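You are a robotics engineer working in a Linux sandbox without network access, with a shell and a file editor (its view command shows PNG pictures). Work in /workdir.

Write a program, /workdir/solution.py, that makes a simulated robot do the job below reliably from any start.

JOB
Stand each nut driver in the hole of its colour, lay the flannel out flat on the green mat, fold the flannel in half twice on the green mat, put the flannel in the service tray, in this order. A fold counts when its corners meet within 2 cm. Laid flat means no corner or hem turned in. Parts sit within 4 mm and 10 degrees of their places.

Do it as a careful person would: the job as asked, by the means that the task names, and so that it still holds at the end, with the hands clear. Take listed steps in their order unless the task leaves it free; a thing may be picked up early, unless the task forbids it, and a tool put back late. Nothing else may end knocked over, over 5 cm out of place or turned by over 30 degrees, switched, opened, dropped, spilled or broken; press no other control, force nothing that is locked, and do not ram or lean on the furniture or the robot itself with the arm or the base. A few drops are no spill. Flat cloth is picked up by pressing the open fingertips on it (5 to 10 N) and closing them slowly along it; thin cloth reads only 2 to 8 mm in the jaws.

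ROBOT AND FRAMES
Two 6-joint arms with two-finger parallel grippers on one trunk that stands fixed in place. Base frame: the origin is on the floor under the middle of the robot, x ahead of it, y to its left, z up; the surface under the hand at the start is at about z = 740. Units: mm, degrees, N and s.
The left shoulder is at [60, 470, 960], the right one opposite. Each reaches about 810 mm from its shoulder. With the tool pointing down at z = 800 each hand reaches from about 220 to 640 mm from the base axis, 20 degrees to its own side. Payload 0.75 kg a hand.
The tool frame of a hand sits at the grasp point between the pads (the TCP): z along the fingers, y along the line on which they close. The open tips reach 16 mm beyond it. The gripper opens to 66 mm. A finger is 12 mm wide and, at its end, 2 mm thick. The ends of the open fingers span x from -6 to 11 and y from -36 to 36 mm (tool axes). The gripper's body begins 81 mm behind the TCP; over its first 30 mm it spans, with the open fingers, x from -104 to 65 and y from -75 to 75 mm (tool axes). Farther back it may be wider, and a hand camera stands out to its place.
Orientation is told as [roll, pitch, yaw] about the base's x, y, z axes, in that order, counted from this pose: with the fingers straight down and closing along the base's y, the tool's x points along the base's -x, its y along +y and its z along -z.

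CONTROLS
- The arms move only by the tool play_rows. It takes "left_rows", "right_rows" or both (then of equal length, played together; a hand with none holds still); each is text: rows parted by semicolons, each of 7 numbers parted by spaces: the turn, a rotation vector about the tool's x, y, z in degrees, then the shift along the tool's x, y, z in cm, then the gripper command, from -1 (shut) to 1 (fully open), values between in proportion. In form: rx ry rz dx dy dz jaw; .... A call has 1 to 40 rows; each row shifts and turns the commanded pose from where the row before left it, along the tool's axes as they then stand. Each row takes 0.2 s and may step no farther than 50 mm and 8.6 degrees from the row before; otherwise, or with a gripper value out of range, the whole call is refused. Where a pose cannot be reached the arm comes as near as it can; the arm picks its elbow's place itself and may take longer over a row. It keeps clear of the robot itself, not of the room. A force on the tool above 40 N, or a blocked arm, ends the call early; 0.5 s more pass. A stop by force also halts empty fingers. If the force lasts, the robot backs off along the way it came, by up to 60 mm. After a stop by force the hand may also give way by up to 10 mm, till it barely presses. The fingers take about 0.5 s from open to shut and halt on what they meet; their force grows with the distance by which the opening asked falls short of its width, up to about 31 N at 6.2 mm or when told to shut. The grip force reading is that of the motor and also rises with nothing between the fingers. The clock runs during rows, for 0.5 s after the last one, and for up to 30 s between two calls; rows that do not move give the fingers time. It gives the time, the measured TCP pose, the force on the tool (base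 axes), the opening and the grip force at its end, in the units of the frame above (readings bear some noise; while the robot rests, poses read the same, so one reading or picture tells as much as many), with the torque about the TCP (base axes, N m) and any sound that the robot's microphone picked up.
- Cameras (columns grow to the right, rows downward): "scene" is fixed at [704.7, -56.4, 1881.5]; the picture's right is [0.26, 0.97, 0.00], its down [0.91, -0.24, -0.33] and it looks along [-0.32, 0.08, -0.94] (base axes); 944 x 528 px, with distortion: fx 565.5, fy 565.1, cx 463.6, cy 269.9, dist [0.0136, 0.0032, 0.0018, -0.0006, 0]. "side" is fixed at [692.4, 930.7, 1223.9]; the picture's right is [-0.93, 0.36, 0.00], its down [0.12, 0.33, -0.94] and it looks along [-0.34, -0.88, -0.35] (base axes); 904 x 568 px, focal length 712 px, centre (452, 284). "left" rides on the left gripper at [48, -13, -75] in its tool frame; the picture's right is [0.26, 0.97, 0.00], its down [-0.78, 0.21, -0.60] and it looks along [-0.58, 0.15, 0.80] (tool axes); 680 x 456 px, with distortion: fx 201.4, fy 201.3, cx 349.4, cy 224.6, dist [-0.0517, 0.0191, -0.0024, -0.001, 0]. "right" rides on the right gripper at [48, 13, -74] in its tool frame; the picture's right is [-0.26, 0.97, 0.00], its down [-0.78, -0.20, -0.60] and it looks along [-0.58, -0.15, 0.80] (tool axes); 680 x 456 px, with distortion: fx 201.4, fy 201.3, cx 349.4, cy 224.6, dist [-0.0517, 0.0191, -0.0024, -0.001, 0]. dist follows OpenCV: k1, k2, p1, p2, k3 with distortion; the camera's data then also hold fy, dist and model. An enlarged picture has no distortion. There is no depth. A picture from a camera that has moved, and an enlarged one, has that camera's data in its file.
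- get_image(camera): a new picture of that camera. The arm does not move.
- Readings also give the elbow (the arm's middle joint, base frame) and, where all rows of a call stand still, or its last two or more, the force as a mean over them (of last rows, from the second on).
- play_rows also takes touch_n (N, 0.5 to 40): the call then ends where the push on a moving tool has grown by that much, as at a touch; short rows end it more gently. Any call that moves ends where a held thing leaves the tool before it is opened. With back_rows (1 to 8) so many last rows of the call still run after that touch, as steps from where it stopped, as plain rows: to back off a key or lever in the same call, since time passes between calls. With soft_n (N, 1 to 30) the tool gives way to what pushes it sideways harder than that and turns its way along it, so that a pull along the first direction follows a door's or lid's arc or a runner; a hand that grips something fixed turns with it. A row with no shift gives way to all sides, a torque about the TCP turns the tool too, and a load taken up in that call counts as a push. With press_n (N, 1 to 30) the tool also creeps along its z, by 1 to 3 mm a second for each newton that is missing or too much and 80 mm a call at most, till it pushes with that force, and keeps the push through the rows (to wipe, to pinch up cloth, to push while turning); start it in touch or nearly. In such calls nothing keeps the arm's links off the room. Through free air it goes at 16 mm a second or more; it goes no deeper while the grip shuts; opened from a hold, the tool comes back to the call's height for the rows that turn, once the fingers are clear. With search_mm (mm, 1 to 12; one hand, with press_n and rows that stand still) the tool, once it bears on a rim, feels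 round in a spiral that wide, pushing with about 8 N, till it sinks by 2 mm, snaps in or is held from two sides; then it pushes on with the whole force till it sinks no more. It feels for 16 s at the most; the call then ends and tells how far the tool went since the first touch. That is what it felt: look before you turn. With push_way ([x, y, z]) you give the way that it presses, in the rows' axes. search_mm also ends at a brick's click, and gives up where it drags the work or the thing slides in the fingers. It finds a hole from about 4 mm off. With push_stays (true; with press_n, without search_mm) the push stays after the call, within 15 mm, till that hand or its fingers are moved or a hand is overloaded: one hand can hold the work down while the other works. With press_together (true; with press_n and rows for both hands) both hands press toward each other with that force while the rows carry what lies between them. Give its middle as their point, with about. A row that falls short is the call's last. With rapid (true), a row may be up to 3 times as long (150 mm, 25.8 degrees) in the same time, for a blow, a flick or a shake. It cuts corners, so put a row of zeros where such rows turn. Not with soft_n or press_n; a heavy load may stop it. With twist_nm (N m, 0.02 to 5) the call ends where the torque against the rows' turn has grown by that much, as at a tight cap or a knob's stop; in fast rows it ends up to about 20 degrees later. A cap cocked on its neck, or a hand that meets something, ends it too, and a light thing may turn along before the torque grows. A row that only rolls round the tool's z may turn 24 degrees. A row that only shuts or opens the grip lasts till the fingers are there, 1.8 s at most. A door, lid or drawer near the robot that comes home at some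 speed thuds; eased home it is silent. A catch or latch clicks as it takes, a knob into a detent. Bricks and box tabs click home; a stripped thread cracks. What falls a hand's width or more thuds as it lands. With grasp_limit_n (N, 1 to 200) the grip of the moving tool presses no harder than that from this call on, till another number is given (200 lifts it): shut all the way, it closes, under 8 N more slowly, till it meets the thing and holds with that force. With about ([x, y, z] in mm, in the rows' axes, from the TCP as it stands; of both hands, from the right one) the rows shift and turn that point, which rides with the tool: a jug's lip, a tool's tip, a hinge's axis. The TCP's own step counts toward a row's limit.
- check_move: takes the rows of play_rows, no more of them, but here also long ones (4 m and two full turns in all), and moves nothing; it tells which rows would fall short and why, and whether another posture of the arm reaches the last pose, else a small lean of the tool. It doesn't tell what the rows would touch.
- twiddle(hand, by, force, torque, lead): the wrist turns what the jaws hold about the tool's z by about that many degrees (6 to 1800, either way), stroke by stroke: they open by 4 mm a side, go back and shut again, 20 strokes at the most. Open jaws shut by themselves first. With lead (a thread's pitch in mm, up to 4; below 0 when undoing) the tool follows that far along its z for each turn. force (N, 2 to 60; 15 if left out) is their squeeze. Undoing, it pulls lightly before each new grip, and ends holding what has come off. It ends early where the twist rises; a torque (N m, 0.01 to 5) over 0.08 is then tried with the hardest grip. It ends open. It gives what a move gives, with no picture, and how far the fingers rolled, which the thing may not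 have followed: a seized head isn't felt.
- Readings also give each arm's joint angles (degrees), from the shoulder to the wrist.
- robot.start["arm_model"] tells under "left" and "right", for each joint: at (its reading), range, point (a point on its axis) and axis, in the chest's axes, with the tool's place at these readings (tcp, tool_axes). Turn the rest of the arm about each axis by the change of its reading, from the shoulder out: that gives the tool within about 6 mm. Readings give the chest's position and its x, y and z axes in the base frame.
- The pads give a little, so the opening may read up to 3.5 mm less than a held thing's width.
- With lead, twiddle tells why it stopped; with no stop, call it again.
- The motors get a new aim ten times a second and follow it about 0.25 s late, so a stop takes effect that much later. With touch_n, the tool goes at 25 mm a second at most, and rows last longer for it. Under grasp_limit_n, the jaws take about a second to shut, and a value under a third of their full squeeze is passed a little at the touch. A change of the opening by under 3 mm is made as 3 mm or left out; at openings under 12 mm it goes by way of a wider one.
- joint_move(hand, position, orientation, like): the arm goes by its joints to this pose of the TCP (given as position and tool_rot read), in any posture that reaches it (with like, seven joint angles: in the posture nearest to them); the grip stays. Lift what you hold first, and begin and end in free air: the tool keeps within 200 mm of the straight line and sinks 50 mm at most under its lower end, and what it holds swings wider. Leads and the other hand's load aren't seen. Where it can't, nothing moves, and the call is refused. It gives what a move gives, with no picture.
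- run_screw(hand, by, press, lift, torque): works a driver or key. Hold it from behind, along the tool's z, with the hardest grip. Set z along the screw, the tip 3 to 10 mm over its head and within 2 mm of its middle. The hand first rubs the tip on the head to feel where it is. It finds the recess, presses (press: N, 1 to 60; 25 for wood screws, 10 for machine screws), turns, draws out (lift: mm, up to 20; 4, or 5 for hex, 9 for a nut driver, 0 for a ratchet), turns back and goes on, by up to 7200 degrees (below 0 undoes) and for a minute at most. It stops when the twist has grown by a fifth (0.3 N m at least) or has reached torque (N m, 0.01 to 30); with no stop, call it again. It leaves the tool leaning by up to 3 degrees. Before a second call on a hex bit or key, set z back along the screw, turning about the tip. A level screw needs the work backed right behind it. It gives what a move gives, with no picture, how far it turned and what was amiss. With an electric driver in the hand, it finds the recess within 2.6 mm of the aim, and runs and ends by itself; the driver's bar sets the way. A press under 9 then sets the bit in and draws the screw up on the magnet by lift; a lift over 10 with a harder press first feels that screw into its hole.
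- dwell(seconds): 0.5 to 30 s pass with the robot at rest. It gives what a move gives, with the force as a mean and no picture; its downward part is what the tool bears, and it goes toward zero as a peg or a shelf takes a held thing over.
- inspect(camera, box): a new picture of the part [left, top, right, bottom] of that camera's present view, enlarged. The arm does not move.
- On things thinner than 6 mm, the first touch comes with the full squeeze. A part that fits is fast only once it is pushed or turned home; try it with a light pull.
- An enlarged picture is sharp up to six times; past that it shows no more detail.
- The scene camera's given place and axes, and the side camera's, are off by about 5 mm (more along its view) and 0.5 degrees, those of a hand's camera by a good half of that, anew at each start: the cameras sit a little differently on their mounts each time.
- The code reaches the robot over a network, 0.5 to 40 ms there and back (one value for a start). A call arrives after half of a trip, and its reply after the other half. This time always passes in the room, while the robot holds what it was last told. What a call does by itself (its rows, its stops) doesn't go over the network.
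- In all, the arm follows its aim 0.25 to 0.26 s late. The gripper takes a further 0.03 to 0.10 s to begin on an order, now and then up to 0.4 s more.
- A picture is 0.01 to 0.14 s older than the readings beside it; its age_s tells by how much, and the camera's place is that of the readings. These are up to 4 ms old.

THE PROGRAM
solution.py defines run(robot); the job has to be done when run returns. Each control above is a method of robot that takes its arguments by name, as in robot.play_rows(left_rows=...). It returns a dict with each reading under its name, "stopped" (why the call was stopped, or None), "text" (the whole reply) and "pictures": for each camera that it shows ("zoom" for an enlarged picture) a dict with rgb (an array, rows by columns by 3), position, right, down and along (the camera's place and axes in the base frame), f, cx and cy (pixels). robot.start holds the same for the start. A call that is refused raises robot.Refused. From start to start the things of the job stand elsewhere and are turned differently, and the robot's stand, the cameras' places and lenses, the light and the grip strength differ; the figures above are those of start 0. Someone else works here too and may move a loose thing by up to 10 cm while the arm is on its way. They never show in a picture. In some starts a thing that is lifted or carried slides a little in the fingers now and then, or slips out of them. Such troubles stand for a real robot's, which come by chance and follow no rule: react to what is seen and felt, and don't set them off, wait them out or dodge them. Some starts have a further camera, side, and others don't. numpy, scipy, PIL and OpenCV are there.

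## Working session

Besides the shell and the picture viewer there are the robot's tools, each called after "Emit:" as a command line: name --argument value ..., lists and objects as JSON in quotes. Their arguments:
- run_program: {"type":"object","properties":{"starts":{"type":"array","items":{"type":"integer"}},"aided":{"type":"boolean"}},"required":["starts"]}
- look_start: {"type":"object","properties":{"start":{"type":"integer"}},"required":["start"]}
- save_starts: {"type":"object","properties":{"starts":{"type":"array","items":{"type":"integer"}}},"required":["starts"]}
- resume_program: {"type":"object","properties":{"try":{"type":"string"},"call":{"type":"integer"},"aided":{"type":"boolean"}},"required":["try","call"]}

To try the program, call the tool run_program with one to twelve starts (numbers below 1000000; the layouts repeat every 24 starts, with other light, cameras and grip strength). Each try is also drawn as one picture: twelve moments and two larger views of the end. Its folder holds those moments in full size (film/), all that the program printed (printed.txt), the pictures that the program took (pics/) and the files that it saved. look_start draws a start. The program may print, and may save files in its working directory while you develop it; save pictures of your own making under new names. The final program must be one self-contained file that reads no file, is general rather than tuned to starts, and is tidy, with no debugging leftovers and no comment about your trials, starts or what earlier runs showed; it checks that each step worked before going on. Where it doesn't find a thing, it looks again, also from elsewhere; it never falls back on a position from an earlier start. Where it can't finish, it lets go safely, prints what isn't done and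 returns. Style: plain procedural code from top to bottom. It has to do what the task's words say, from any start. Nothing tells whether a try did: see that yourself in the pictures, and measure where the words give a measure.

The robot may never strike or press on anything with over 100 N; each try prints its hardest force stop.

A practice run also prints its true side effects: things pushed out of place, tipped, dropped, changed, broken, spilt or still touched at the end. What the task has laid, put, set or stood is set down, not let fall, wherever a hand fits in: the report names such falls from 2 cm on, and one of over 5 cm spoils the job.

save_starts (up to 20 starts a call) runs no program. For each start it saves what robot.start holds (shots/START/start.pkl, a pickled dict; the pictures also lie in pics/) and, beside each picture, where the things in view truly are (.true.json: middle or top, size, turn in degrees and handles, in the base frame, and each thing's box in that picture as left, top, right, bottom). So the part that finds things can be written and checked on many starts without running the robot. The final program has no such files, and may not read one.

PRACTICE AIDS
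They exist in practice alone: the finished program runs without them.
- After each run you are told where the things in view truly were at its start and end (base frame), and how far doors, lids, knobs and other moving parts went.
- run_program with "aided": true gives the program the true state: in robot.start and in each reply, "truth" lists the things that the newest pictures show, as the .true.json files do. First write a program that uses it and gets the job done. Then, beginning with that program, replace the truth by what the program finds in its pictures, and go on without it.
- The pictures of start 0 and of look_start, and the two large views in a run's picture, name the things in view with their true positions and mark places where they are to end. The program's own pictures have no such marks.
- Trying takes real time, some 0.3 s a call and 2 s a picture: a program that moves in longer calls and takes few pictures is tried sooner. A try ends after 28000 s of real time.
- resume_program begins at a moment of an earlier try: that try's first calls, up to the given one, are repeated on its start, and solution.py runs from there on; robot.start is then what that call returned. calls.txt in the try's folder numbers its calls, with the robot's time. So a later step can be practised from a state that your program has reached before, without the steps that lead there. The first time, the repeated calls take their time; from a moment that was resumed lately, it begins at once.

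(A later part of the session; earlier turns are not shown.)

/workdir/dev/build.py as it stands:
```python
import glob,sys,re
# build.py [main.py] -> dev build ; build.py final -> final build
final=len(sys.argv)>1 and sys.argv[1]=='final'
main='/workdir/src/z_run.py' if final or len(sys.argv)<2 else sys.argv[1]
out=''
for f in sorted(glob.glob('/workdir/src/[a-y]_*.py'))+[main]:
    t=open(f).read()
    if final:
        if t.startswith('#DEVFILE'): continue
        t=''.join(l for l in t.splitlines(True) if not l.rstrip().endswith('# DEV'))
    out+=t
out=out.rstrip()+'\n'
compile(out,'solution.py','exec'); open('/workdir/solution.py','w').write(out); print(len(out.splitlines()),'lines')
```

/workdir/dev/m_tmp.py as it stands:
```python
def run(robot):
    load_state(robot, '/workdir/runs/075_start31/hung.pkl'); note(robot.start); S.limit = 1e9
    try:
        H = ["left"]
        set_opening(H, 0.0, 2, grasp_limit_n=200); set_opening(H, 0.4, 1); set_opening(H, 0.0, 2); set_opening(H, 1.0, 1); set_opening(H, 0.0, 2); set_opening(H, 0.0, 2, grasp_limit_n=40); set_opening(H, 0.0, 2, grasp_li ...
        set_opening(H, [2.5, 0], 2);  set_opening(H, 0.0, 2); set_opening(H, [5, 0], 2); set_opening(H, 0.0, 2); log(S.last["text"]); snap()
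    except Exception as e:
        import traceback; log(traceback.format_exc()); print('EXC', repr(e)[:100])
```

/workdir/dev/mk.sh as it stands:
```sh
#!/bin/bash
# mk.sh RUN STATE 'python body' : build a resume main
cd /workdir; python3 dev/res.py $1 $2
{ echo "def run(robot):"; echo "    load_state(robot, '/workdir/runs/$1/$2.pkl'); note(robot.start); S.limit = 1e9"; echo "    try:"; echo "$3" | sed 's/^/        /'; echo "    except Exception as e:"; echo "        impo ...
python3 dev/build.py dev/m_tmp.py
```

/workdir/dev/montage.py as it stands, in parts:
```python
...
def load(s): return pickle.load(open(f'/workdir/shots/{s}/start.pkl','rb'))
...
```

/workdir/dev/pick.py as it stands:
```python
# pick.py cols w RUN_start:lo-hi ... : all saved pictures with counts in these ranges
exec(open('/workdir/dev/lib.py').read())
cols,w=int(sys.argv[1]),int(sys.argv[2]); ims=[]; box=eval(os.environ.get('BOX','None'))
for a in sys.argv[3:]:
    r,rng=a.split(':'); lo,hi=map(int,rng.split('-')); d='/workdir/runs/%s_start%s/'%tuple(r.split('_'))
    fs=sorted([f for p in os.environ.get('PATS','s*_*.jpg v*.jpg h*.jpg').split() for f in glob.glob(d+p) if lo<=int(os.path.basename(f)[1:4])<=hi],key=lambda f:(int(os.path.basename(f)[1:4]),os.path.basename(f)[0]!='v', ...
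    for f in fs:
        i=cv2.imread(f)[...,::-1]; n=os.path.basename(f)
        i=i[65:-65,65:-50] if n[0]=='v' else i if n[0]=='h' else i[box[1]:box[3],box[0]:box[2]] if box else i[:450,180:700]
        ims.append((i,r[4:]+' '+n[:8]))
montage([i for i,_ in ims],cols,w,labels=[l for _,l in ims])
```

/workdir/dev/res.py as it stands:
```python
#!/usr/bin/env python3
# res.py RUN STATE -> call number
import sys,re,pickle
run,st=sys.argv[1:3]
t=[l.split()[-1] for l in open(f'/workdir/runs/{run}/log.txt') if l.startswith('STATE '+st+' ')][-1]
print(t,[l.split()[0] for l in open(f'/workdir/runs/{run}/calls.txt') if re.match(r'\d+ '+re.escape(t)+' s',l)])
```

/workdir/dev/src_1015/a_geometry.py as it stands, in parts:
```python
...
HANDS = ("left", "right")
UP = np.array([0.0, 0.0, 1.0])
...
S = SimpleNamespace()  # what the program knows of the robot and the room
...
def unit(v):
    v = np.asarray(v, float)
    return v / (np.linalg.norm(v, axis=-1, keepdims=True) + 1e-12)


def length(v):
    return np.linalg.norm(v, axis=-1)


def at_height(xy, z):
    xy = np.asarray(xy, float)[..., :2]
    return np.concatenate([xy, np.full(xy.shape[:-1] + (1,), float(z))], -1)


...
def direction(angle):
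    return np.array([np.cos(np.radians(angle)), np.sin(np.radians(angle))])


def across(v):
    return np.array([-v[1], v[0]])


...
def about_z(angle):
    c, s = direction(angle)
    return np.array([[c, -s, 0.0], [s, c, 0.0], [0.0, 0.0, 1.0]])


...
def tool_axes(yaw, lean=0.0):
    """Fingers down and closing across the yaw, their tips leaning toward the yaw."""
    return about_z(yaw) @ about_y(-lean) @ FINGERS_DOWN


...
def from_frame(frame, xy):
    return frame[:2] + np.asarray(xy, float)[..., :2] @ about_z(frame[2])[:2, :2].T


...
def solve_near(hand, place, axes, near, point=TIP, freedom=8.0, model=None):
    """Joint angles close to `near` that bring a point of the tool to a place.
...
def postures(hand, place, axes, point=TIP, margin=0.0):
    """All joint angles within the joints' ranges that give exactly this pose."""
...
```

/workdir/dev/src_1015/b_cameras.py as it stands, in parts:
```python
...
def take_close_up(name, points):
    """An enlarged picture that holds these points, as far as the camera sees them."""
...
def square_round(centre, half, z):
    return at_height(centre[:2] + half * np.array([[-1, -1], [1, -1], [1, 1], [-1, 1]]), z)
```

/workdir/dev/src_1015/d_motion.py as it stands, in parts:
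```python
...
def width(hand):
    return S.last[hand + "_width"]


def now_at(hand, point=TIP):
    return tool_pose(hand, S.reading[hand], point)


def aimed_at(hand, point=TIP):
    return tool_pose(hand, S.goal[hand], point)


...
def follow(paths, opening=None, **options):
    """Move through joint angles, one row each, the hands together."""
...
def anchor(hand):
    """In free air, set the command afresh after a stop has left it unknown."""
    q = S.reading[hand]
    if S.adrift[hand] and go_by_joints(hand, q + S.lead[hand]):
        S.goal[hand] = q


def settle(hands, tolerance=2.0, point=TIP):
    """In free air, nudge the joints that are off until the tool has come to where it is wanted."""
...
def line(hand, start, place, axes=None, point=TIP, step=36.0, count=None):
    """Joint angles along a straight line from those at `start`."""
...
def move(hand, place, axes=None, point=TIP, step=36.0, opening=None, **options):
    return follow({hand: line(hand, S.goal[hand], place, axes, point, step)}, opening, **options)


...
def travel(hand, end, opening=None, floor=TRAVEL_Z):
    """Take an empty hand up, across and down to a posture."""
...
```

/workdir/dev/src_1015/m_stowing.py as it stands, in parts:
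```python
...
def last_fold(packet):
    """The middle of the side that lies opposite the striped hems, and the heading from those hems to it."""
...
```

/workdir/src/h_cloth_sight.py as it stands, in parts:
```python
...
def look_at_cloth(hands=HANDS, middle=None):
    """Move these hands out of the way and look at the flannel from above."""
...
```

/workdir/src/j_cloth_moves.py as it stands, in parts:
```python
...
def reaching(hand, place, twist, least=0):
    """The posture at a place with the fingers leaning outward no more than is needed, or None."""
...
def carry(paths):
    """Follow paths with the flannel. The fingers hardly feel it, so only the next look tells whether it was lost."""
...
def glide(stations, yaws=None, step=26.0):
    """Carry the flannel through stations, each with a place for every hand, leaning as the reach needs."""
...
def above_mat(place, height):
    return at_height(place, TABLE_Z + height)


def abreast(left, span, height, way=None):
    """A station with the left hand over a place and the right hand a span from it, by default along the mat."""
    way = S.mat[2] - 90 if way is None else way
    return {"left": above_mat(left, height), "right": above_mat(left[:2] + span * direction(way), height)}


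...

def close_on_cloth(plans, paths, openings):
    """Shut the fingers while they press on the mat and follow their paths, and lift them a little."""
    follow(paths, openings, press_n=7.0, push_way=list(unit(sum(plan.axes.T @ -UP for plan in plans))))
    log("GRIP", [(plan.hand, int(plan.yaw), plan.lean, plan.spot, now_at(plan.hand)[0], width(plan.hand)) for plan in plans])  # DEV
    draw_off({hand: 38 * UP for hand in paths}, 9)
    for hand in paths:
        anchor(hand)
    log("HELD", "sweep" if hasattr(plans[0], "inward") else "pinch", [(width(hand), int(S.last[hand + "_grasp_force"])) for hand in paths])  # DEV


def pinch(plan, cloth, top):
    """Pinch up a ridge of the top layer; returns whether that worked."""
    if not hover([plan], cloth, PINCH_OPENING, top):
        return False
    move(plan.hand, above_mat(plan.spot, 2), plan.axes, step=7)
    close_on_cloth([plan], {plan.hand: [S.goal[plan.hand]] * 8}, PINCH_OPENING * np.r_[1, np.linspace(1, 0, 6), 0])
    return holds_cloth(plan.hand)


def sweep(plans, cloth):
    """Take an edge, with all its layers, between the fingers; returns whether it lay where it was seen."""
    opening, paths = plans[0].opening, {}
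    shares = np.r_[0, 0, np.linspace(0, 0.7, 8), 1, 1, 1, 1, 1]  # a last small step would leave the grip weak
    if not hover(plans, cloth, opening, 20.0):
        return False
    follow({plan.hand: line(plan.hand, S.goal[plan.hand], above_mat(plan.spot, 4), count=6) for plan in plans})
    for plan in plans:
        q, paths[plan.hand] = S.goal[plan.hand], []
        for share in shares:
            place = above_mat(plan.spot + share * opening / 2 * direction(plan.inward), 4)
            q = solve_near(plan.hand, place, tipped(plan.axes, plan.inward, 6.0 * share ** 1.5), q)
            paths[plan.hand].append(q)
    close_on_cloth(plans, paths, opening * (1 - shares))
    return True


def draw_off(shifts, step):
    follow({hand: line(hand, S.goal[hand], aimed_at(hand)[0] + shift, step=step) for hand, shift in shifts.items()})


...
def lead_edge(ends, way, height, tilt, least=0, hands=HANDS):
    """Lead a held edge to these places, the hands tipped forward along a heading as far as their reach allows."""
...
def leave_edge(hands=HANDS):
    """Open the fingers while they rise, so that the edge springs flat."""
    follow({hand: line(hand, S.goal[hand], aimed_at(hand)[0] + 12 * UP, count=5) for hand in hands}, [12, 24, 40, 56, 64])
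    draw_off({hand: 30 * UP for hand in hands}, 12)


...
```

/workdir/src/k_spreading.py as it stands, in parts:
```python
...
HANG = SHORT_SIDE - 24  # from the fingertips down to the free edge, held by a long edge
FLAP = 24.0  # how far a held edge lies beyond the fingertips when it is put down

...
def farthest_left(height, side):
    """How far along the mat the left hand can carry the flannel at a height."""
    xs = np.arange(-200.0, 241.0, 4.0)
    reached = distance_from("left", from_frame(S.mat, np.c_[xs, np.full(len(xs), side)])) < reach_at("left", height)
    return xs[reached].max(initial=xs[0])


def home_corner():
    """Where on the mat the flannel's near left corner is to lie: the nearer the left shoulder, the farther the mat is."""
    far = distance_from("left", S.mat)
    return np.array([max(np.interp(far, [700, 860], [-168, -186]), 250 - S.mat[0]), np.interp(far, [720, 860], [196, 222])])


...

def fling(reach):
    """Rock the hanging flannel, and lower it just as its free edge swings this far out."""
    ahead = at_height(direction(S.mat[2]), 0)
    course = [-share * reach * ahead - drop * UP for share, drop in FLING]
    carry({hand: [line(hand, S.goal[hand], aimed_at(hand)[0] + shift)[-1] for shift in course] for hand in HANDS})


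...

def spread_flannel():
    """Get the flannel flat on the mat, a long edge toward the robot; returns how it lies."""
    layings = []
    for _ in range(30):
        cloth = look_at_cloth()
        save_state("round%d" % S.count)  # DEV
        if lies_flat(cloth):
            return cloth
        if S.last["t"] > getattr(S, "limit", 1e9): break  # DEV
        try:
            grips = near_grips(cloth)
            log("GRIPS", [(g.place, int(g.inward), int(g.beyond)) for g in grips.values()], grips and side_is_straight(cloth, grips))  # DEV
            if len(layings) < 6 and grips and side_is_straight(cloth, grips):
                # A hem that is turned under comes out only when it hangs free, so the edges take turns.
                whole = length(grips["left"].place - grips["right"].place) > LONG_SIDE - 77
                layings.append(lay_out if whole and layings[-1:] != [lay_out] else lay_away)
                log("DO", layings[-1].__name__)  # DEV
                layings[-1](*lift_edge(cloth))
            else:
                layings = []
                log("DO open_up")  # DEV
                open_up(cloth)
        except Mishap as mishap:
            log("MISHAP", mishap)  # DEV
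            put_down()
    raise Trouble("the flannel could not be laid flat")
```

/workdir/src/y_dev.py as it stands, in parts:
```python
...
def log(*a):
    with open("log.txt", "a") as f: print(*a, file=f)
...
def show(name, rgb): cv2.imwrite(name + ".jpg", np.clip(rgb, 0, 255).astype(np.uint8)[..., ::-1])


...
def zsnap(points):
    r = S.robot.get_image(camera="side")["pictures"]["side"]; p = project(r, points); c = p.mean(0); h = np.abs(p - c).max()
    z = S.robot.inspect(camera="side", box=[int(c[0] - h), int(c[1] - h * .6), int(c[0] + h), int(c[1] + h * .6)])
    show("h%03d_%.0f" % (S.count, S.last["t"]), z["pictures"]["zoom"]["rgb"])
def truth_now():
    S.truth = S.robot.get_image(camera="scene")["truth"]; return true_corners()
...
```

```bash
cd /workdir; python3 - <<'E'
p='src/j_cloth_moves.py'; t=open(p).read()
a=t.index('def close_on_cloth'); b=t.index('def pinch(')
t=t[:a]+'''def close_on_cloth(plans, paths, openings, regrips=0):
    """Shut the fingers while they press on the mat and follow their paths, and lift them a little.

    The grip stays weak where the last bit of the order is left out; only opening a little cures that.
    """
    down = list(unit(sum(plan.axes.T @ -UP for plan in plans)))
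    follow(paths, openings, press_n=7.0, push_way=down)
    for _ in range(regrips):
        weak = [hand for hand in paths if S.last[hand + "_grasp_force"] < 12 and width(hand) < 5]
        if weak:
            follow({hand: [S.goal[hand]] * 4 for hand in weak}, [10, 0, 0, 0], press_n=4.0, push_way=down)
    log("GRIP", [(plan.hand, int(plan.yaw), plan.lean, plan.spot, now_at(plan.hand)[0], width(plan.hand)) for plan in plans])  # DEV
    draw_off({hand: 38 * UP for hand in paths}, 9)
    for hand in paths:
        anchor(hand)
    log("HELD", "sweep" if hasattr(plans[0], "inward") else "pinch", [(width(hand), int(S.last[hand + "_grasp_force"])) for hand in paths])  # DEV


'''+t[b:]
t=t.replace('''np.r_[0, 0, np.linspace(0, 0.7, 8), 1, 1, 1, 1, 1]  # a last small step would leave the grip weak''','''np.r_[0, 0, np.linspace(0, 0.7, 8), 1, 1, 1, 1]''')
t=t.replace('close_on_cloth(plans, paths, opening * (1 - shares))','close_on_cloth(plans, paths, opening * (1 - shares), 3)')
open(p,'w').write(t)
p='src/k_spreading.py'; t=open(p).read()
a=t.index('def fling('); b=t.index('def spread_flannel')
t=t[:a]+'''def fling(stroke):
    """Draw the hanging flannel back, swing it forward, and lower it just as its free edge has swung farthest."""
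    course = [(share * stroke, 0) for share in [0.33, 0.78] + [1] * 10 + [0.5]] + [(0, 5), (0, 45), (25, 75), (50, 100)]
    back = at_height(direction(S.mat[2] + 180), 0)
    carry({hand: [line(hand, S.goal[hand], aimed_at(hand)[0] + x * back - drop * UP)[-1] for x, drop in course] for hand in HANDS})


def lay_out(span, side):
    """Lay the flannel that hangs by a long edge flat toward the robot. Where the left arm is too short, it is swung out."""
    near = home_corner()[0] + FLAP
    station = lambda x, height: abreast(from_frame(S.mat, [x, side]), span, height)
    wanted = near + HANG + 25
    far = min(wanted, farthest_left(HANG + 10, side))
    glide([station(far, HANG + 30)])
    log("deficit", wanted - far)  # DEV
    if wanted - far > 12:
        fling(min(2.2 * (wanted - far), 95))
    else:
        glide([station(far - 5, HANG + 12), station(far - 45, HANG - 20)], step=18)
    glide([station(near + 55, 62)], step=18)
    lead_edge(station(near, 0).values(), S.mat[2] + 180, 19, 20)
    leave_edge()


'''+t[b:]
t=t.replace('FLAP = 24.0','FLAP = 27.0')
open(p,'w').write(t)
E
dev/mk.sh 073_start1 fold2 'S.standing = set(S.holes); stow_flannel(); tell("end")'
```

```text
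465.5 ['291', '292']
2312 lines
```

```bash
cd /workdir; python3 - <<'E'
import pickle,glob
from types import SimpleNamespace
for r in ('073_start1/fold2','072_start5/fold2','074_start29/round57'):
    try:
        d=pickle.load(open('/workdir/runs/%s.pkl'%r,'rb')); print(r,[(o['name'][:6],o.get('centre')) for o in d['truth'] if 'driver' in o['name']][:3])
    except Exception as e: print(r,e)
E
grep -a "STATE" runs/074_start29/log.txt | tr '\n' ';'
```

```text
073_start1/fold2 [('red nu', [444.0, 163.0, 756.0]), ('orange', [443.0, 347.0, 756.0]), ('yellow', [443.0, 117.0, 756.0])]
072_start5/fold2 [Errno 2] No such file or directory: '/workdir/runs/072_start5/fold2.pkl'
074_start29/round57 [('red nu', [633.0, 363.0, 813.0]), ('orange', [633.0, 310.0, 813.0]), ('yellow', [634.0, 257.0, 813.0])]
STATE surveyed t 65.0;STATE stood t 277.9;STATE round38 t 285.0;STATE round45 t 356.1;STATE round47 t 402.8;STATE round49 t 449.8;STATE round55 t 520.2;STATE round57 t 568.8;STATE round59 t 611.2;STATE round61 t 658.5;STATE round63 t 704.4;
```

```bash
cd /workdir; dev/mk.sh 053_start1 flat 'S.standing = set(S.holes); cloth = look_at_cloth(); strip = fold_over(cloth, FIRST_FOLD); pairs("fold1"); fold_over(turn_strip(strip), SECOND_FOLD); stow_flannel(); tell("end")'
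```

```text
309.4 ['193', '194']
2312 lines
```

Emit:
resume_program --try "runs/053_start1" --call 194 --aided true

```text
start 1: the program ran to its end; ended at 509 s after 139 calls; force stops 1, the hardest at 40 N; side effects: none; picture: runs/079_start1/film.png
truly, at the start (base frame, mm): service tray middle [463.0, 232.0, 769.0], turned -90.0 degrees; red nut driver middle [444.0, 163.0, 756.0], turned -90.0 degrees; orange nut driver middle [443.0, 347.0, 756.0], turned -90.0 degrees; yellow nut driver middle [443.0, 117.0, 756.0], turned -90.0 degrees; green nut driver middle [443.0, 255.0, 756.0], turned -90.0 degrees; blue nut driver middle [444.0, 301.0, 756.0], turned -90.0 degrees; black nut driver middle [443.0, 209.0, 756.0], turned -90.0 degrees; flannel middle [410.0, -200.0, 761.0], its own corners [[486.0, -192.0, 750.0], [431.0, -313.0, 745.0], [331.0, -288.0, 741.0], [440.0, -108.0, 741.0]], 19% lying open; green mat top [490.0, -178.0, 740.0], turned -90.0 degrees; service tray top [442.0, 232.0, 746.0], turned -90.0 degrees
truly, at the end (base frame, mm): service tray middle [463.0, 232.0, 769.0], turned -90.0 degrees; red nut driver middle [444.0, 163.0, 756.0], turned -90.0 degrees; orange nut driver middle [443.0, 347.0, 756.0], turned -90.0 degrees; yellow nut driver middle [443.0, 117.0, 756.0], turned -90.0 degrees; green nut driver middle [443.0, 255.0, 756.0], turned -90.0 degrees; blue nut driver middle [444.0, 301.0, 756.0], turned -90.0 degrees; black nut driver middle [443.0, 209.0, 756.0], turned -90.0 degrees; flannel middle [439.0, 224.0, 769.0], its own corners [[514.0, 108.0, 764.0], [508.0, 149.0, 781.0], [511.0, 132.0, 767.0], [516.0, 128.0, 768.0]], 26% lying open; green mat top [490.0, -178.0,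 740.0], turned -90.0 degrees; service tray top [442.0, 232.0, 746.0], turned -90.0 degrees; folded blue work t-shirt middle [514.0, 571.0, 769.0], turned -89.0 degrees; folded blue work t-shirt middle [531.0, 576.0, 749.0], turned -91.0 degrees
```

```bash
cd /workdir; grep -a "^TRUTH [a-z]\|^HELD\|^MORE\|^PAIRS\|Error\|Mishap\|Trouble\|STATE\|^FOLDED\|^PACKET\|^slide\|^striped\|press_n': 4\|^TIPS\|^beyond" runs/079_*/log.txt | cut -c1-230; PATS='h*_top.jpg s*.jpg' python3 dev/pick.py 4 460 079_1:0-999
```

```text
HELD sweep [(2.2, 20), (2.4, 20)]
TIPS [ 0 17  6] [-11 -19  -2] [2.2, 2.4]
beyond 63.10018551585127 139.0
beyond 5.948694785314007 202.10018551585128
STATE above161 t 340.9
MORE [1.  0.9] ends [ 439.4  -10.   438.7 -351.7] corners [ 467.4   13.9  466.6 -375.7]
TRUTH lowered [[468, -379, 746], [465, 13, 741], [440, 10, 754], [434, -374, 758]] 3d 392 xy 392 [773.0]
TRUTH released [[469, -378, 741], [467, 13, 741], [470, 13, 756], [469, -376, 755]] 3d 391 xy 391 [758.0]
FOLDED [401.  164.2 388.7 162.7]
TRUTH fold161 [[480, -374, 741], [463, 17, 741], [473, 17, 742], [478, -371, 756]] 3d 391 xy 391 [758.0]
STATE fold1 t 365.6
PAIRS fold1 3d 15 xy 4 3d 10 xy 10
STATE turned t 398.6
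HELD sweep [(4.5, 20), (2.4, 20)]
TIPS [ 0 19 -4] [ 30 123 -12] [4.5, 2.4]
beyond 68.31060427295841 166.0
beyond 12.529891873415696 234.31060427295841
beyond 3.107431157727288 246.8404961463741
STATE above188 t 430.8
MORE [8.8 8.8] ends [ 476.1   11.8  463.  -107.4] corners [ 501.    37.3  482.9 -127.7]
TRUTH lowered [[520, 32, 741], [475, 24, 750], [474, 34, 759], [518, 33, 753]] 3d 49 xy 46 [768.0]
TRUTH released [[522, 34, 741], [506, 19, 764], [523, 28, 751], [520, 36, 749]] 3d 32 xy 22 [764.0]
FOLDED [167.6 192.6 167.1 189.5]
TRUTH fold188 [[525, 35, 741], [512, 22, 762], [526, 31, 750], [524, 37, 749]] 3d 28 xy 19 [762.0]
STATE fold2 t 457.3
PACKET [169.3 192.6 165.8 189.7]
STATE packet75 t 457.3
striped [ 0.   0.7 10.   0.7]
slide [  3.6 -37.3] -86.12469011431261 ('right', array([420.3, -34.7]), 0)
PACKET [194.3 167.8 193.8 164.8]
STATE packet77 t 479.6
striped [ 0.6 10.   0.9  0. ]
HELD sweep [(9.5, 19)]
PACKET [197.9 160.6 204.2 161.7]
STATE packet79 t 508.5
TRUTH end [[514, 108, 764], [508, 149, 781], [511, 132, 767], [516, 128, 768]] 3d 45 xy 41 [797.0]
```

View /workdir/dev/v.jpg

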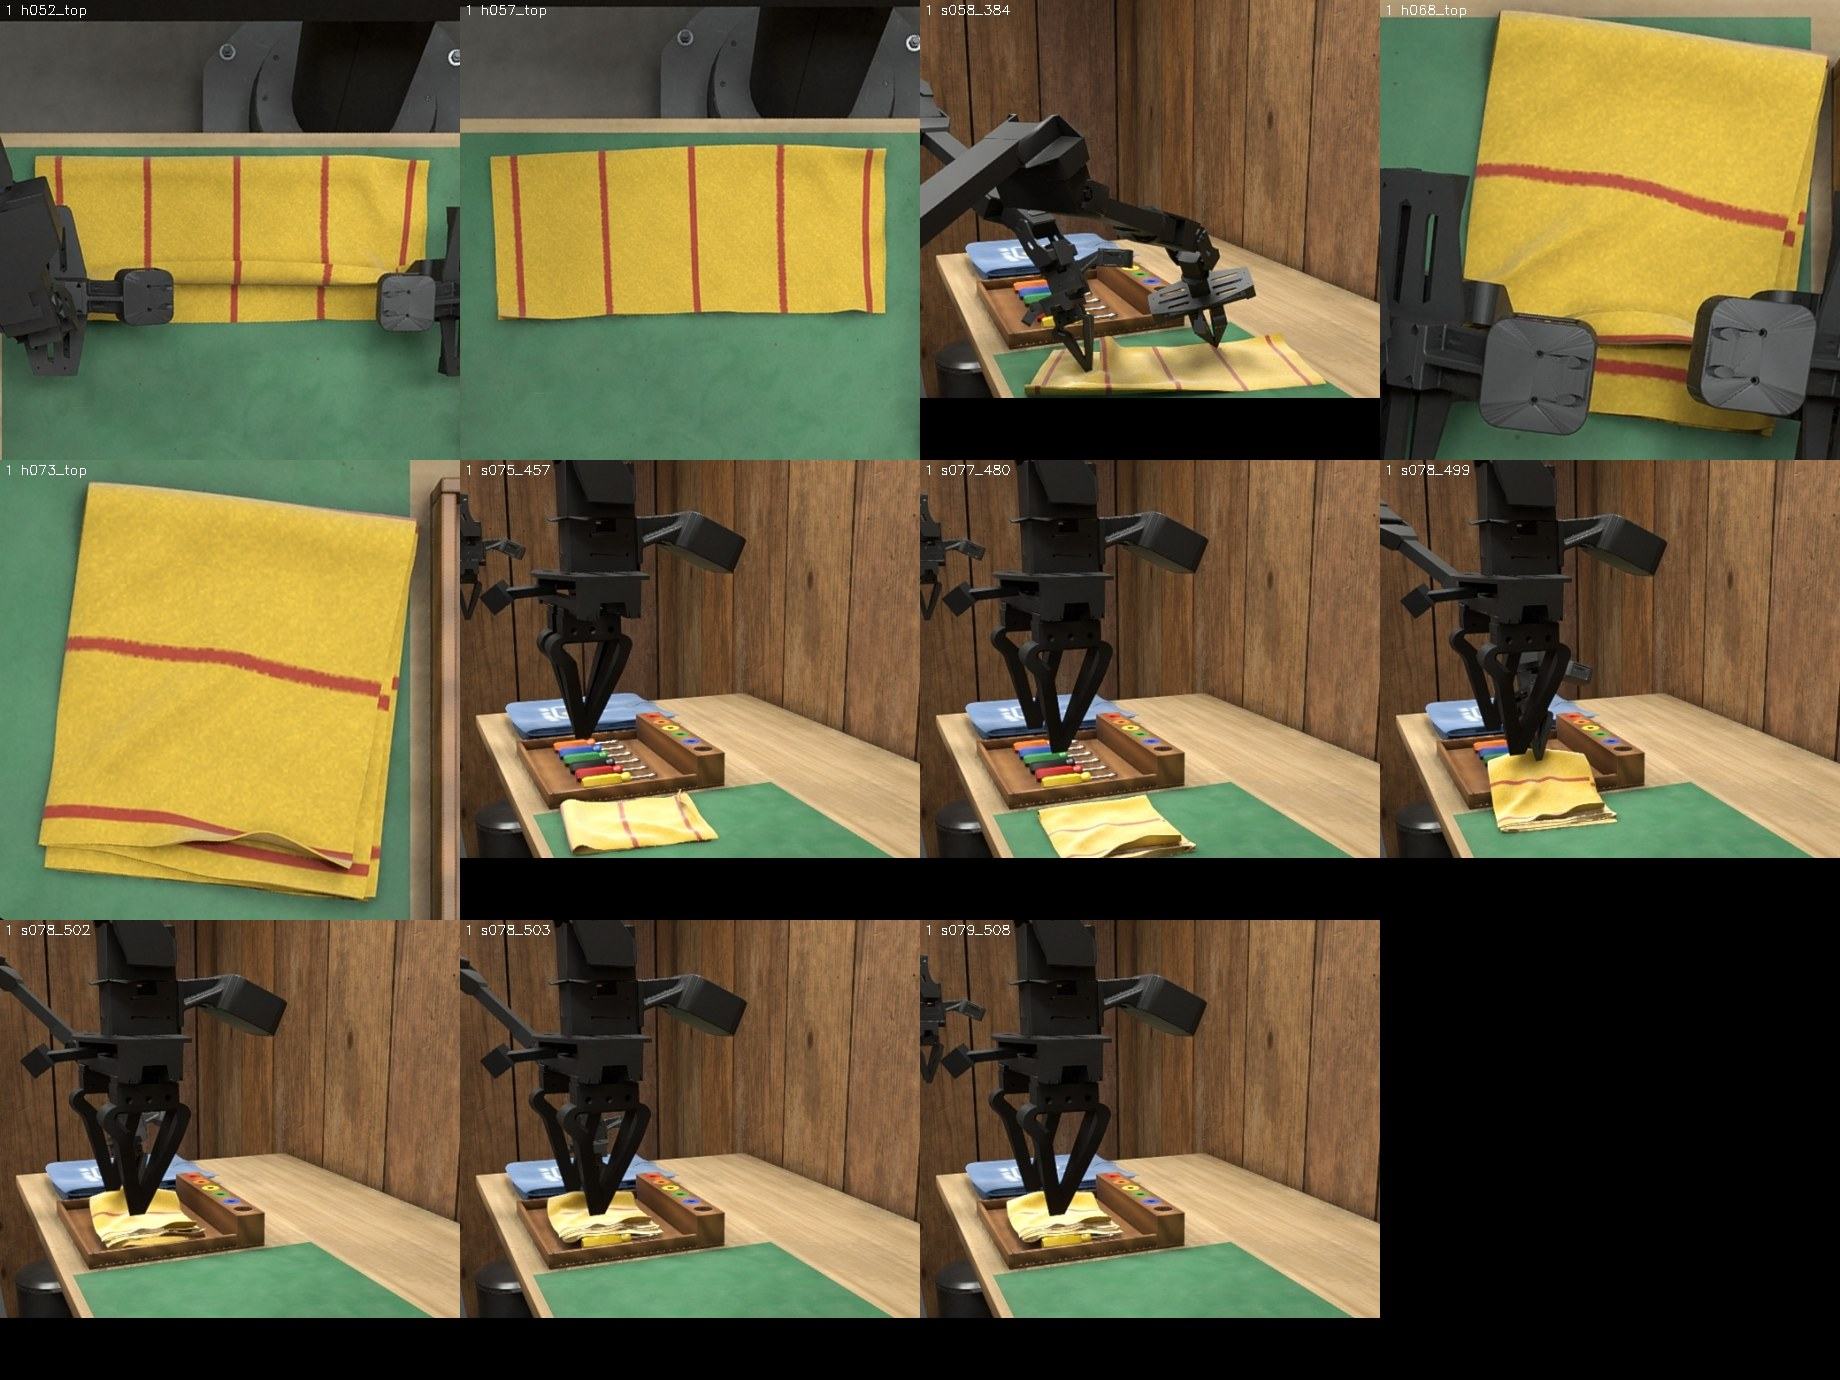

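```bash
cd /workdir; awk '/STATE turned/{f=1} f' runs/079_*/log.txt | grep -av "^   pic\|^cloth share" | sed 's/ q\[[^]]*\]//g; s/  */ /g' | cut -c1-210 | sed -n 6,62p; grep -a -B3 -A1 "passed its" runs/079_*/log.txt | cut -c1-260
```

```text
[ 131 414.2] n14 {'press_n': 7.0} | l [350.8 3.6 744. ] e[-22.1 2.5 0. ] F[0 0 2] w31.1 g1 | r [317.3 -99.6 745. ] e[-18.6 10.7 1. ] F[0 0 1] w28.9 g0 stopped in row 6 (right hand): the force on the tool passed
 TEXT left joints allow a turn about the tool's z of: [80.0, -270.0] right joints allow a turn about the tool's z of: [150.0, -80.0] stops so far: 1, the hardest at 40 N stopped in row 6 (right hand): the force
GRIP [('left', -105, 32, array([351.7, 6.8]), array([350.8, 3.6, 744. ]), 31.1), ('right', 74, 32, array([ 314.7, -104.6]), array([317.3, -99.6, 745. ]), 28.9)]
[ 135 415.8] n5 | l [351. 4.7 778.5] e[ 0.2 1.1 -3.5] F[ 4 -5 -4] w4.5 g20 | r [320.8 -97.4 788. ] e[3.6 2.2 5. ] F[ 4 5 -4] w2.4 g20 
[ 136 416.5] n0 {'joints': 1} | l [350.8 5. 778.8] e[-0. 1.4 -3.2] F[ 2 -3 -3] w4.5 g21 
[ 138 417.3] n0 {'joints': 1} | r [319.8 -98.9 787. ] e[2.6 0.8 4. ] F[ 3 3 -4] w2.4 g20 
HELD sweep [(4.5, 20), (2.4, 20)]
TIPS [ 0 19 -4] [ 30 123 -12] [4.5, 2.4]
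lead edge left [317.9 4.7] 99.6 32 [ 0. -5.3 -8.5]
lead edge right [302.8 -99.6] 99.6 32 [-0. 5.3 -8.5]
[ 145 419.0] n5 | l [318.3 4.5 835.3] e[ 0.4 -0.3 -4.3] F[ 6 -7 -4] w4.4 g20 | r [302.3 -98.6 838.5] e[-0.5 1.1 -1.1] F[-2 -1 -4] w2.3 g20 
lead edge left [284.9 4.7] 166.0 32 [ 0. -5.3 -8.5]
lead edge right [ 284.9 -101.9] 166.0 32 [-0. 5.3 -8.5]
[ 149 420.8] n6 | l [285. 5.5 901.9] e[ 0.1 0.8 -4.1] F[ 1 -1 -5] w4.4 g20 | r [ 285.9 -102.2 905.6] e[ 0.9 -0.3 -0.4] F[ 1 -1 -6] w2.3 g20 
TRUTH [[579, 10, 741], [278, 24, 898], [279, 34, 905], [576, 7, 757]] {'top_z': 916.0, 'lies_open': 0.37}
beyond 68.31060427295841 166.0
lead edge left [284.9 4.7] 234.31060427295841 32 [ 0. -5.3 -8.5]
lead edge right [ 284.9 -101.9] 234.31060427295841 32 [-0. 5.3 -8.5]
[ 155 422.5] n5 | l [284.6 5.5 968.9] e[-0.3 0.8 -5.4] F[ 1 0 -5] w4.4 g20 | r [ 284.5 -102.4 973.7] e[-0.4 -0.5 -0.6] F[-1 0 -5] w2.3 g21 
TRUTH [[516, 33, 741], [278, 24, 965], [279, 34, 972], [513, 30, 757]] {'top_z': 983.0, 'lies_open': 0.3}
beyond 12.529891873415696 234.31060427295841
lead edge left [284.9 4.7] 246.8404961463741 32 [ 0. -5.3 -8.5]
lead edge right [ 284.9 -101.9] 246.8404961463741 32 [-0. 5.3 -8.5]
[ 158 423.4] n1 | l [284.7 5.6 981.3] e[-0.2 0.9 -5.5] F[ 1 0 -6] w4.4 g20 | r [ 283.7 -102.4 986.2] e[-1.3 -0.6 -0.6] F[ 1 0 -5] w2.3 g20 
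TRUTH [[507, 36, 741], [278, 24, 977], [279, 34, 984], [505, 32, 757]] {'top_z': 995.0, 'lies_open': 0.29}
beyond 3.107431157727288 246.8404961463741
lead edge left [316.3 27.4] 156.0 32 [-0.6 -5.3 -8.5]
lead edge right [304. -89.1] 156.0 32 [ 0.6 5.3 -8.5]
[ 166 425.7] n8 | l [312. 23.5 898.7] e[-4.3 -3.9 2.7] F[ 0 -4 3] w4.5 g20 | r [301.9 -85.7 896.4] e[-2. 3.5 0.4] F[2 4 3] w2.3 g20 
TRUTH [[502, 38, 741], [307, 43, 895], [309, 52, 902], [499, 35, 757]] {'top_z': 913.0, 'lies_open': 0.29}
lead edge left [386.1 21.5] 95 32 [-0.5 -5.3 -8.5]
lead edge right [373.9 -96.9] 95 32 [ 0.5 5.3 -8.5]
[ 174 427.7] n7 | l [380.7 17.8 835.7] e[-5.5 -3.7 0.7] F[-7 4 2] w4.5 g20 | r [370. -91.3 834.9] e[-3.9 5.6 -0.1] F[-6 -3 3] w2.3 g20 
TRUTH [[502, 38, 741], [375, 37, 832], [377, 46, 839], [499, 35, 757]] {'top_z': 850.0, 'lies_open': 0.28}
lead edge left [434.4 16.4] 52 32 [-2. -5.1 -8.4]
lead edge right [ 421.2 -102.8] 52 32 [-0.9 5.4 -8.4]
[ 181 429.4] n5 | l [429.2 12. 792.7] e[-5.1 -4.4 0.7] F[-10 6 1] w4.5 g20 | r [418. -97.5 791.6] e[-3.2 5.3 -0.4] F[-8 -2 3] w2.3 g20 
lead edge left [466.2 12.9] 22 32 [-2.8 -5. -8.2]
lead edge right [ 453. -106.3] 22 32 [-2.3 5.6 -8. ]
[ 186 430.8] n4 | l [460.9 8.6 761.1] e[-5.3 -4.3 -0.9] F[-15 8 2] w4.5 g20 | r [ 449.6 -100.9 760.1] e[-3.4 5.4 -1.9] F[-10 -3 3] w2.3 g20 
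STATE above188 t 430.8
TOP 68 [401.9 -45.2] [[504, 36, 741], [456, 27, 760], [459, 37, 767], [502, 34, 756]]
TRUTH [[505, 36, 741], [456, 27, 760], [459, 37, 766], [502, 34, 756]] {'top_z': 775.0, 'lies_open': 0.26}
MORE [8.8 8.8] ends [ 476.1 11.8 463. -107.4] corners [ 501. 37.3 482.9 -127.7]
lead edge left [484.8 10.9] 18 32 [-0.6 -5.3 -8.5]
lead edge right [ 471.7 -108.4] 18 32 [-2.3 5.6 -8. ]
[ 192 432.2] n3 | l [479. 6.1 753.7] e[-5.8 -4.8 -4.3] F[ 10 -11 -4] w4.8 g20 | r [ 466.7 -103. 756.5] e[-5. 5.3 -1.5] F[-10 -4 4] w2.4 g20 
TRUTH lowered [[520, 32, 741], [475, 24, 750], [474, 34, 759], [518, 33, 753]] 3d 49 xy 46 [768.0]
[ 198 433.8] n5 | l [480. 11.4 759.1] e[ -4.8 0.5 -10.9] F[ 8 -6 -4] w63.7 g0 | r [ 469.6 -111.6 760.4] e[-2.1 -3.2 -9.6] F[ 8 4 -5] w64.1 g0 
[ 201 434.9] n3 | l [481.1 11.1 788.1] e[ -3.8 0.3 -11.9] F[-1 0 -5] w63.7 g0 | r [ 471.6 -110.8 792.2] e[-0.1 -2.5 -7.8] F[ 8 6 -5] w64.1 g0 
TRUTH released [[522, 34, 741], [506, 19, 764], [523, 28, 751], [520, 36, 749]] 3d 32 xy 22 [764.0]
[ 202 436.1] n1 | l [481.3 10.9 791.1] e[-3.6 0. -8.9] F[-3 1 -4] w0.0 g16 | r [ 471.5 -111. 792.2] e[-0.2 -2.7 -7.8] F[ 8 5 -4] w0.0 g15 
lead edge left [470.2 31.6] 28 32 [-0.6 -5.3 -8.5]
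lead edge right [ 454. -115.5] 28 32 [ 0.6 5.3 -8.5]
[ 203 437.4] n4 | l [468.4 32.5 759.7] e[-1.8 0.9 -8.3] F[10 -9 -5] w0.0 g16 | r [ 452. -115.8 762.2] e[-2. -0.3 -5.8] F[ 9 5 -5] w0.0 g15 
[ 204 438.3] n1 | l [469.6 32.2 765.9] e[-0.7 0.6 -2.1] F[10 -8 -5] w0.0 g15 | r [ 453.1 -115.2 766.8] e[-0.9 0.2 -1.2] F[ 8 5 -4] w0.0 g15 
[ 204 439.0] n1 | l [469.8 32. 766.8] e[-0.4 0.4 -1.2] F[ 9 -7 -5] w0.0 g16 
[ 125  410.5] n1  | l [351.3   5.9 779. ] e[-0.3 -1.  -1. ] q[-49  39  90 -44  35  92] F[ 3 -4 -1] w44.0 g0 
   pic c060_scenez
[ 128  412.5] n6  | l [352.4   5.3 745.4] e[ 0.7 -1.5  1.4] q[-49  44  89 -47  33  96] F[-4  6  4] w44.0 g0 | r [ 315.6 -103.1  745.7] e[0.9 1.4 1.7] q[ 53  29 124 -51 -11  21] F[ -6 -10  11] w44.2 g0 
[ 131  414.2] n14 {'press_n': 7.0} | l [350.8   3.6 744. ] e[-22.1   2.5   0. ] q[-49  44  89 -48  34  97] F[0 0 2] w31.1 g1 | r [317.3 -99.6 745. ] e[-18.6  10.7   1. ] q[ 53  30 123 -56 -10  26] F[0 0 1] w28.9 g0 stopped in row 6 (right hand): the force on t
      TEXT left joints allow a turn about the tool's z of: [80.0, -270.0] right joints allow a turn about the tool's z of: [150.0, -80.0] stops so far: 1, the hardest at 40 N stopped in row 6 (right hand): the force on the tool passed its limit at 40 N (the re
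GRIP [('left', -105, 32, array([351.7,   6.8]), array([350.8,   3.6, 744. ]), 31.1), ('right', 74, 32, array([ 314.7, -104.6]), array([317.3, -99.6, 745. ]), 28.9)]
```

```bash
cd /workdir; PATS='v*.jpg h*_left.jpg h*_right.jpg' python3 dev/pick.py 5 370 079_1:59-80
```

```text
(no output)
```

View /workdir/dev/v.jpg

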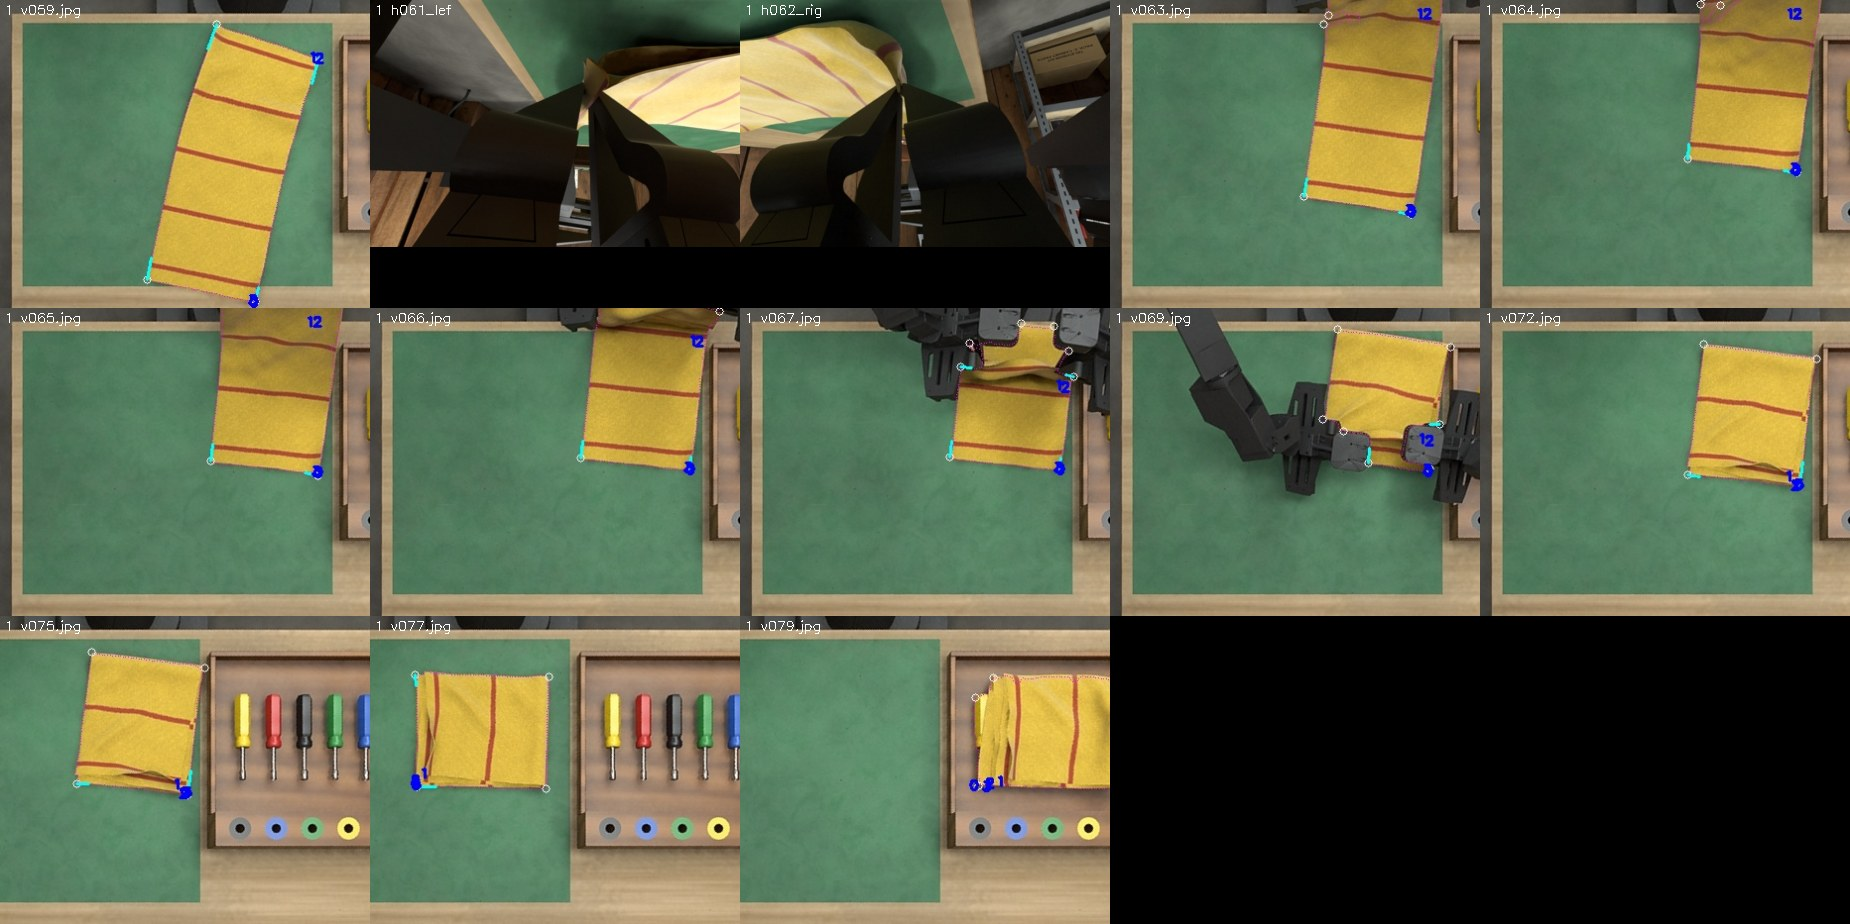

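```bash
cd /workdir; cat >> src/y_dev.py <<'E'
def rel_corners(tag, way):
    c = truth_now(); a = direction(way); o = np.argsort(c[:, 2]); d = c[:, None] - c
    log("CORNERS", tag, "along", ((c[:, :2] - c[0, :2]) @ a).astype(int), "aside", ((c[:, :2] - c[0, :2]) @ across(a)).astype(int), "z", (c[:, 2] - 740).astype(int), "at", c[0, :2].astype(int), "3d %.0f xy %.0f" % (length(d).max(), length(d[..., :2]).max()))
def scoop_test(e0=27, press=3.0, deep=24, pin=85, e1=48):
    packet = look_at_cloth(); fold, way = last_fold(packet); ahead = direction(way); rel_corners("before", way)
    spot = fold - pin * ahead; q = reaching("right", above_mat(spot, 2), 0, 24)
    travel("right", line("right", q, above_mat(spot, 40))[-1], 0.0, 800); settle(["right"], 2.5); move("right", above_mat(spot, -2), step=8)
    options = [(side, q) for side in (1, -1) for q in postures("left", above_mat(fold + 10 * ahead, 20), tool_axes(way + 180, 90 - e0) @ about_z(90 * side), np.array([2.5, 0, 16]), 2)]
    log("options", [(s, q.astype(int)) for s, q in options]); side, q = min(options, key=lambda o: np.abs(o[1][3:]).sum())
    axes = lambda e: tool_axes(way + 180, 90 - e) @ about_z(90 * side); low = -np.sign(axes(e0)[2, 1]); toe = lambda w: np.array([2.5, low * (w / 2 + 2), 16])
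    q = solve_near("left", above_mat(fold + 10 * ahead, 22), axes(e0), q, toe(66)); travel("left", q, 66.0, 860); settle(["left"], 1.5, toe(66))
    move("left", above_mat(fold + 10 * ahead, 2), axes(e0), toe(66), step=6)
    follow({"left": [S.goal["left"]] * 3 + line("left", S.goal["left"], above_mat(fold - deep * ahead, 2), axes(e0), toe(66), step=4) + [None] * 0}, press_n=press, push_way=list(axes(e0).T @ -UP))
    log("TOE", now_at("left", toe(66))[0] - above_mat(fold, 0)); rel_corners("scooped", way); p, a = now_at("left", toe(66))
    show("h%03d_in" % S.count, take_close_up("left", p + np.array([[x, y, z] for x in (-40, 40) for y in (-40, 40) for z in (0, 40)]))["rgb"])
    start = p; path = [S.goal["left"]]; ws = np.linspace(66, 0, 9)[1:]
    for k, w in enumerate(ws): path.append(solve_near("left", start + (k + 1) * 0.8 * UP, axes(e0 + (e1 - e0) * (k + 1) / 8), path[-1], toe(w)))
    follow({"left": path[1:] + path[-1:] * 3}, np.r_[ws, 0, 0, 0]); rel_corners("shut", way)
    show("h%03d_shut" % S.count, take_close_up("left", p + np.array([[x, y, z] for x in (-40, 40) for y in (-40, 40) for z in (0, 40)]))["rgb"])
    draw_off({"right": 60 * UP}, 12); draw_off({"left": 45 * UP + at_height(40 * ahead, 0)}, 10); rel_corners("lifted", way); zsnap(square_round(fold - 40 * ahead, 130, 770))
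    log("W", width("left"))
E
dev/mk.sh 079_start1 packet77 'packet = look_at_cloth(); fold, way = last_fold(packet)
slide(packet, [packet.middle], from_frame(S.mat, [-60, 100]) - fold); save_state("ready"); scoop_test()'
```

```text
479.6 ['308']
2334 lines
```

Emit:
resume_program --try "runs/079_start1" --call 308 --aided true

```text
start 1: the program ran to its end; ended at 525 s after 30 calls; force stops 1, the hardest at 40 N; side effects: flannel is still touched; picture: runs/080_start1/film.png
truly, at the start (base frame, mm): service tray middle [463.0, 232.0, 769.0], turned -90.0 degrees; red nut driver middle [444.0, 163.0, 756.0], turned -90.0 degrees; orange nut driver middle [443.0, 347.0, 756.0], turned -90.0 degrees; yellow nut driver middle [443.0, 117.0, 756.0], turned -90.0 degrees; green nut driver middle [443.0, 255.0, 756.0], turned -90.0 degrees; blue nut driver middle [444.0, 301.0, 756.0], turned -90.0 degrees; black nut driver middle [443.0, 209.0, 756.0], turned -90.0 degrees; flannel middle [410.0, -200.0, 761.0], its own corners [[486.0, -192.0, 750.0], [431.0, -313.0, 745.0], [331.0, -288.0, 741.0], [440.0, -108.0, 741.0]], 19% lying open; green mat top [490.0, -178.0, 740.0], turned -90.0 degrees; service tray top [442.0, 232.0, 746.0], turned -90.0 degrees
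truly, at the end (base frame, mm): service tray middle [463.0, 232.0, 769.0], turned -90.0 degrees; red nut driver middle [444.0, 163.0, 756.0], turned -90.0 degrees; orange nut driver middle [443.0, 347.0, 756.0], turned -90.0 degrees; yellow nut driver middle [443.0, 117.0, 756.0], turned -90.0 degrees; green nut driver middle [443.0, 255.0, 756.0], turned -90.0 degrees; blue nut driver middle [444.0, 301.0, 756.0], turned -90.0 degrees; black nut driver middle [443.0, 209.0, 756.0], turned -90.0 degrees; flannel middle [440.0, -148.0, 750.0], its own corners [[518.0, -257.0, 741.0], [512.0, -195.0, 762.0], [508.0, -250.0, 750.0], [519.0, -255.0, 751.0]], 26% lying open; green mat top [490.0, -178.0, 740.0], turned -90.0 degrees; service tray top [442.0, 232.0, 746.0], turned -90.0 degrees
```

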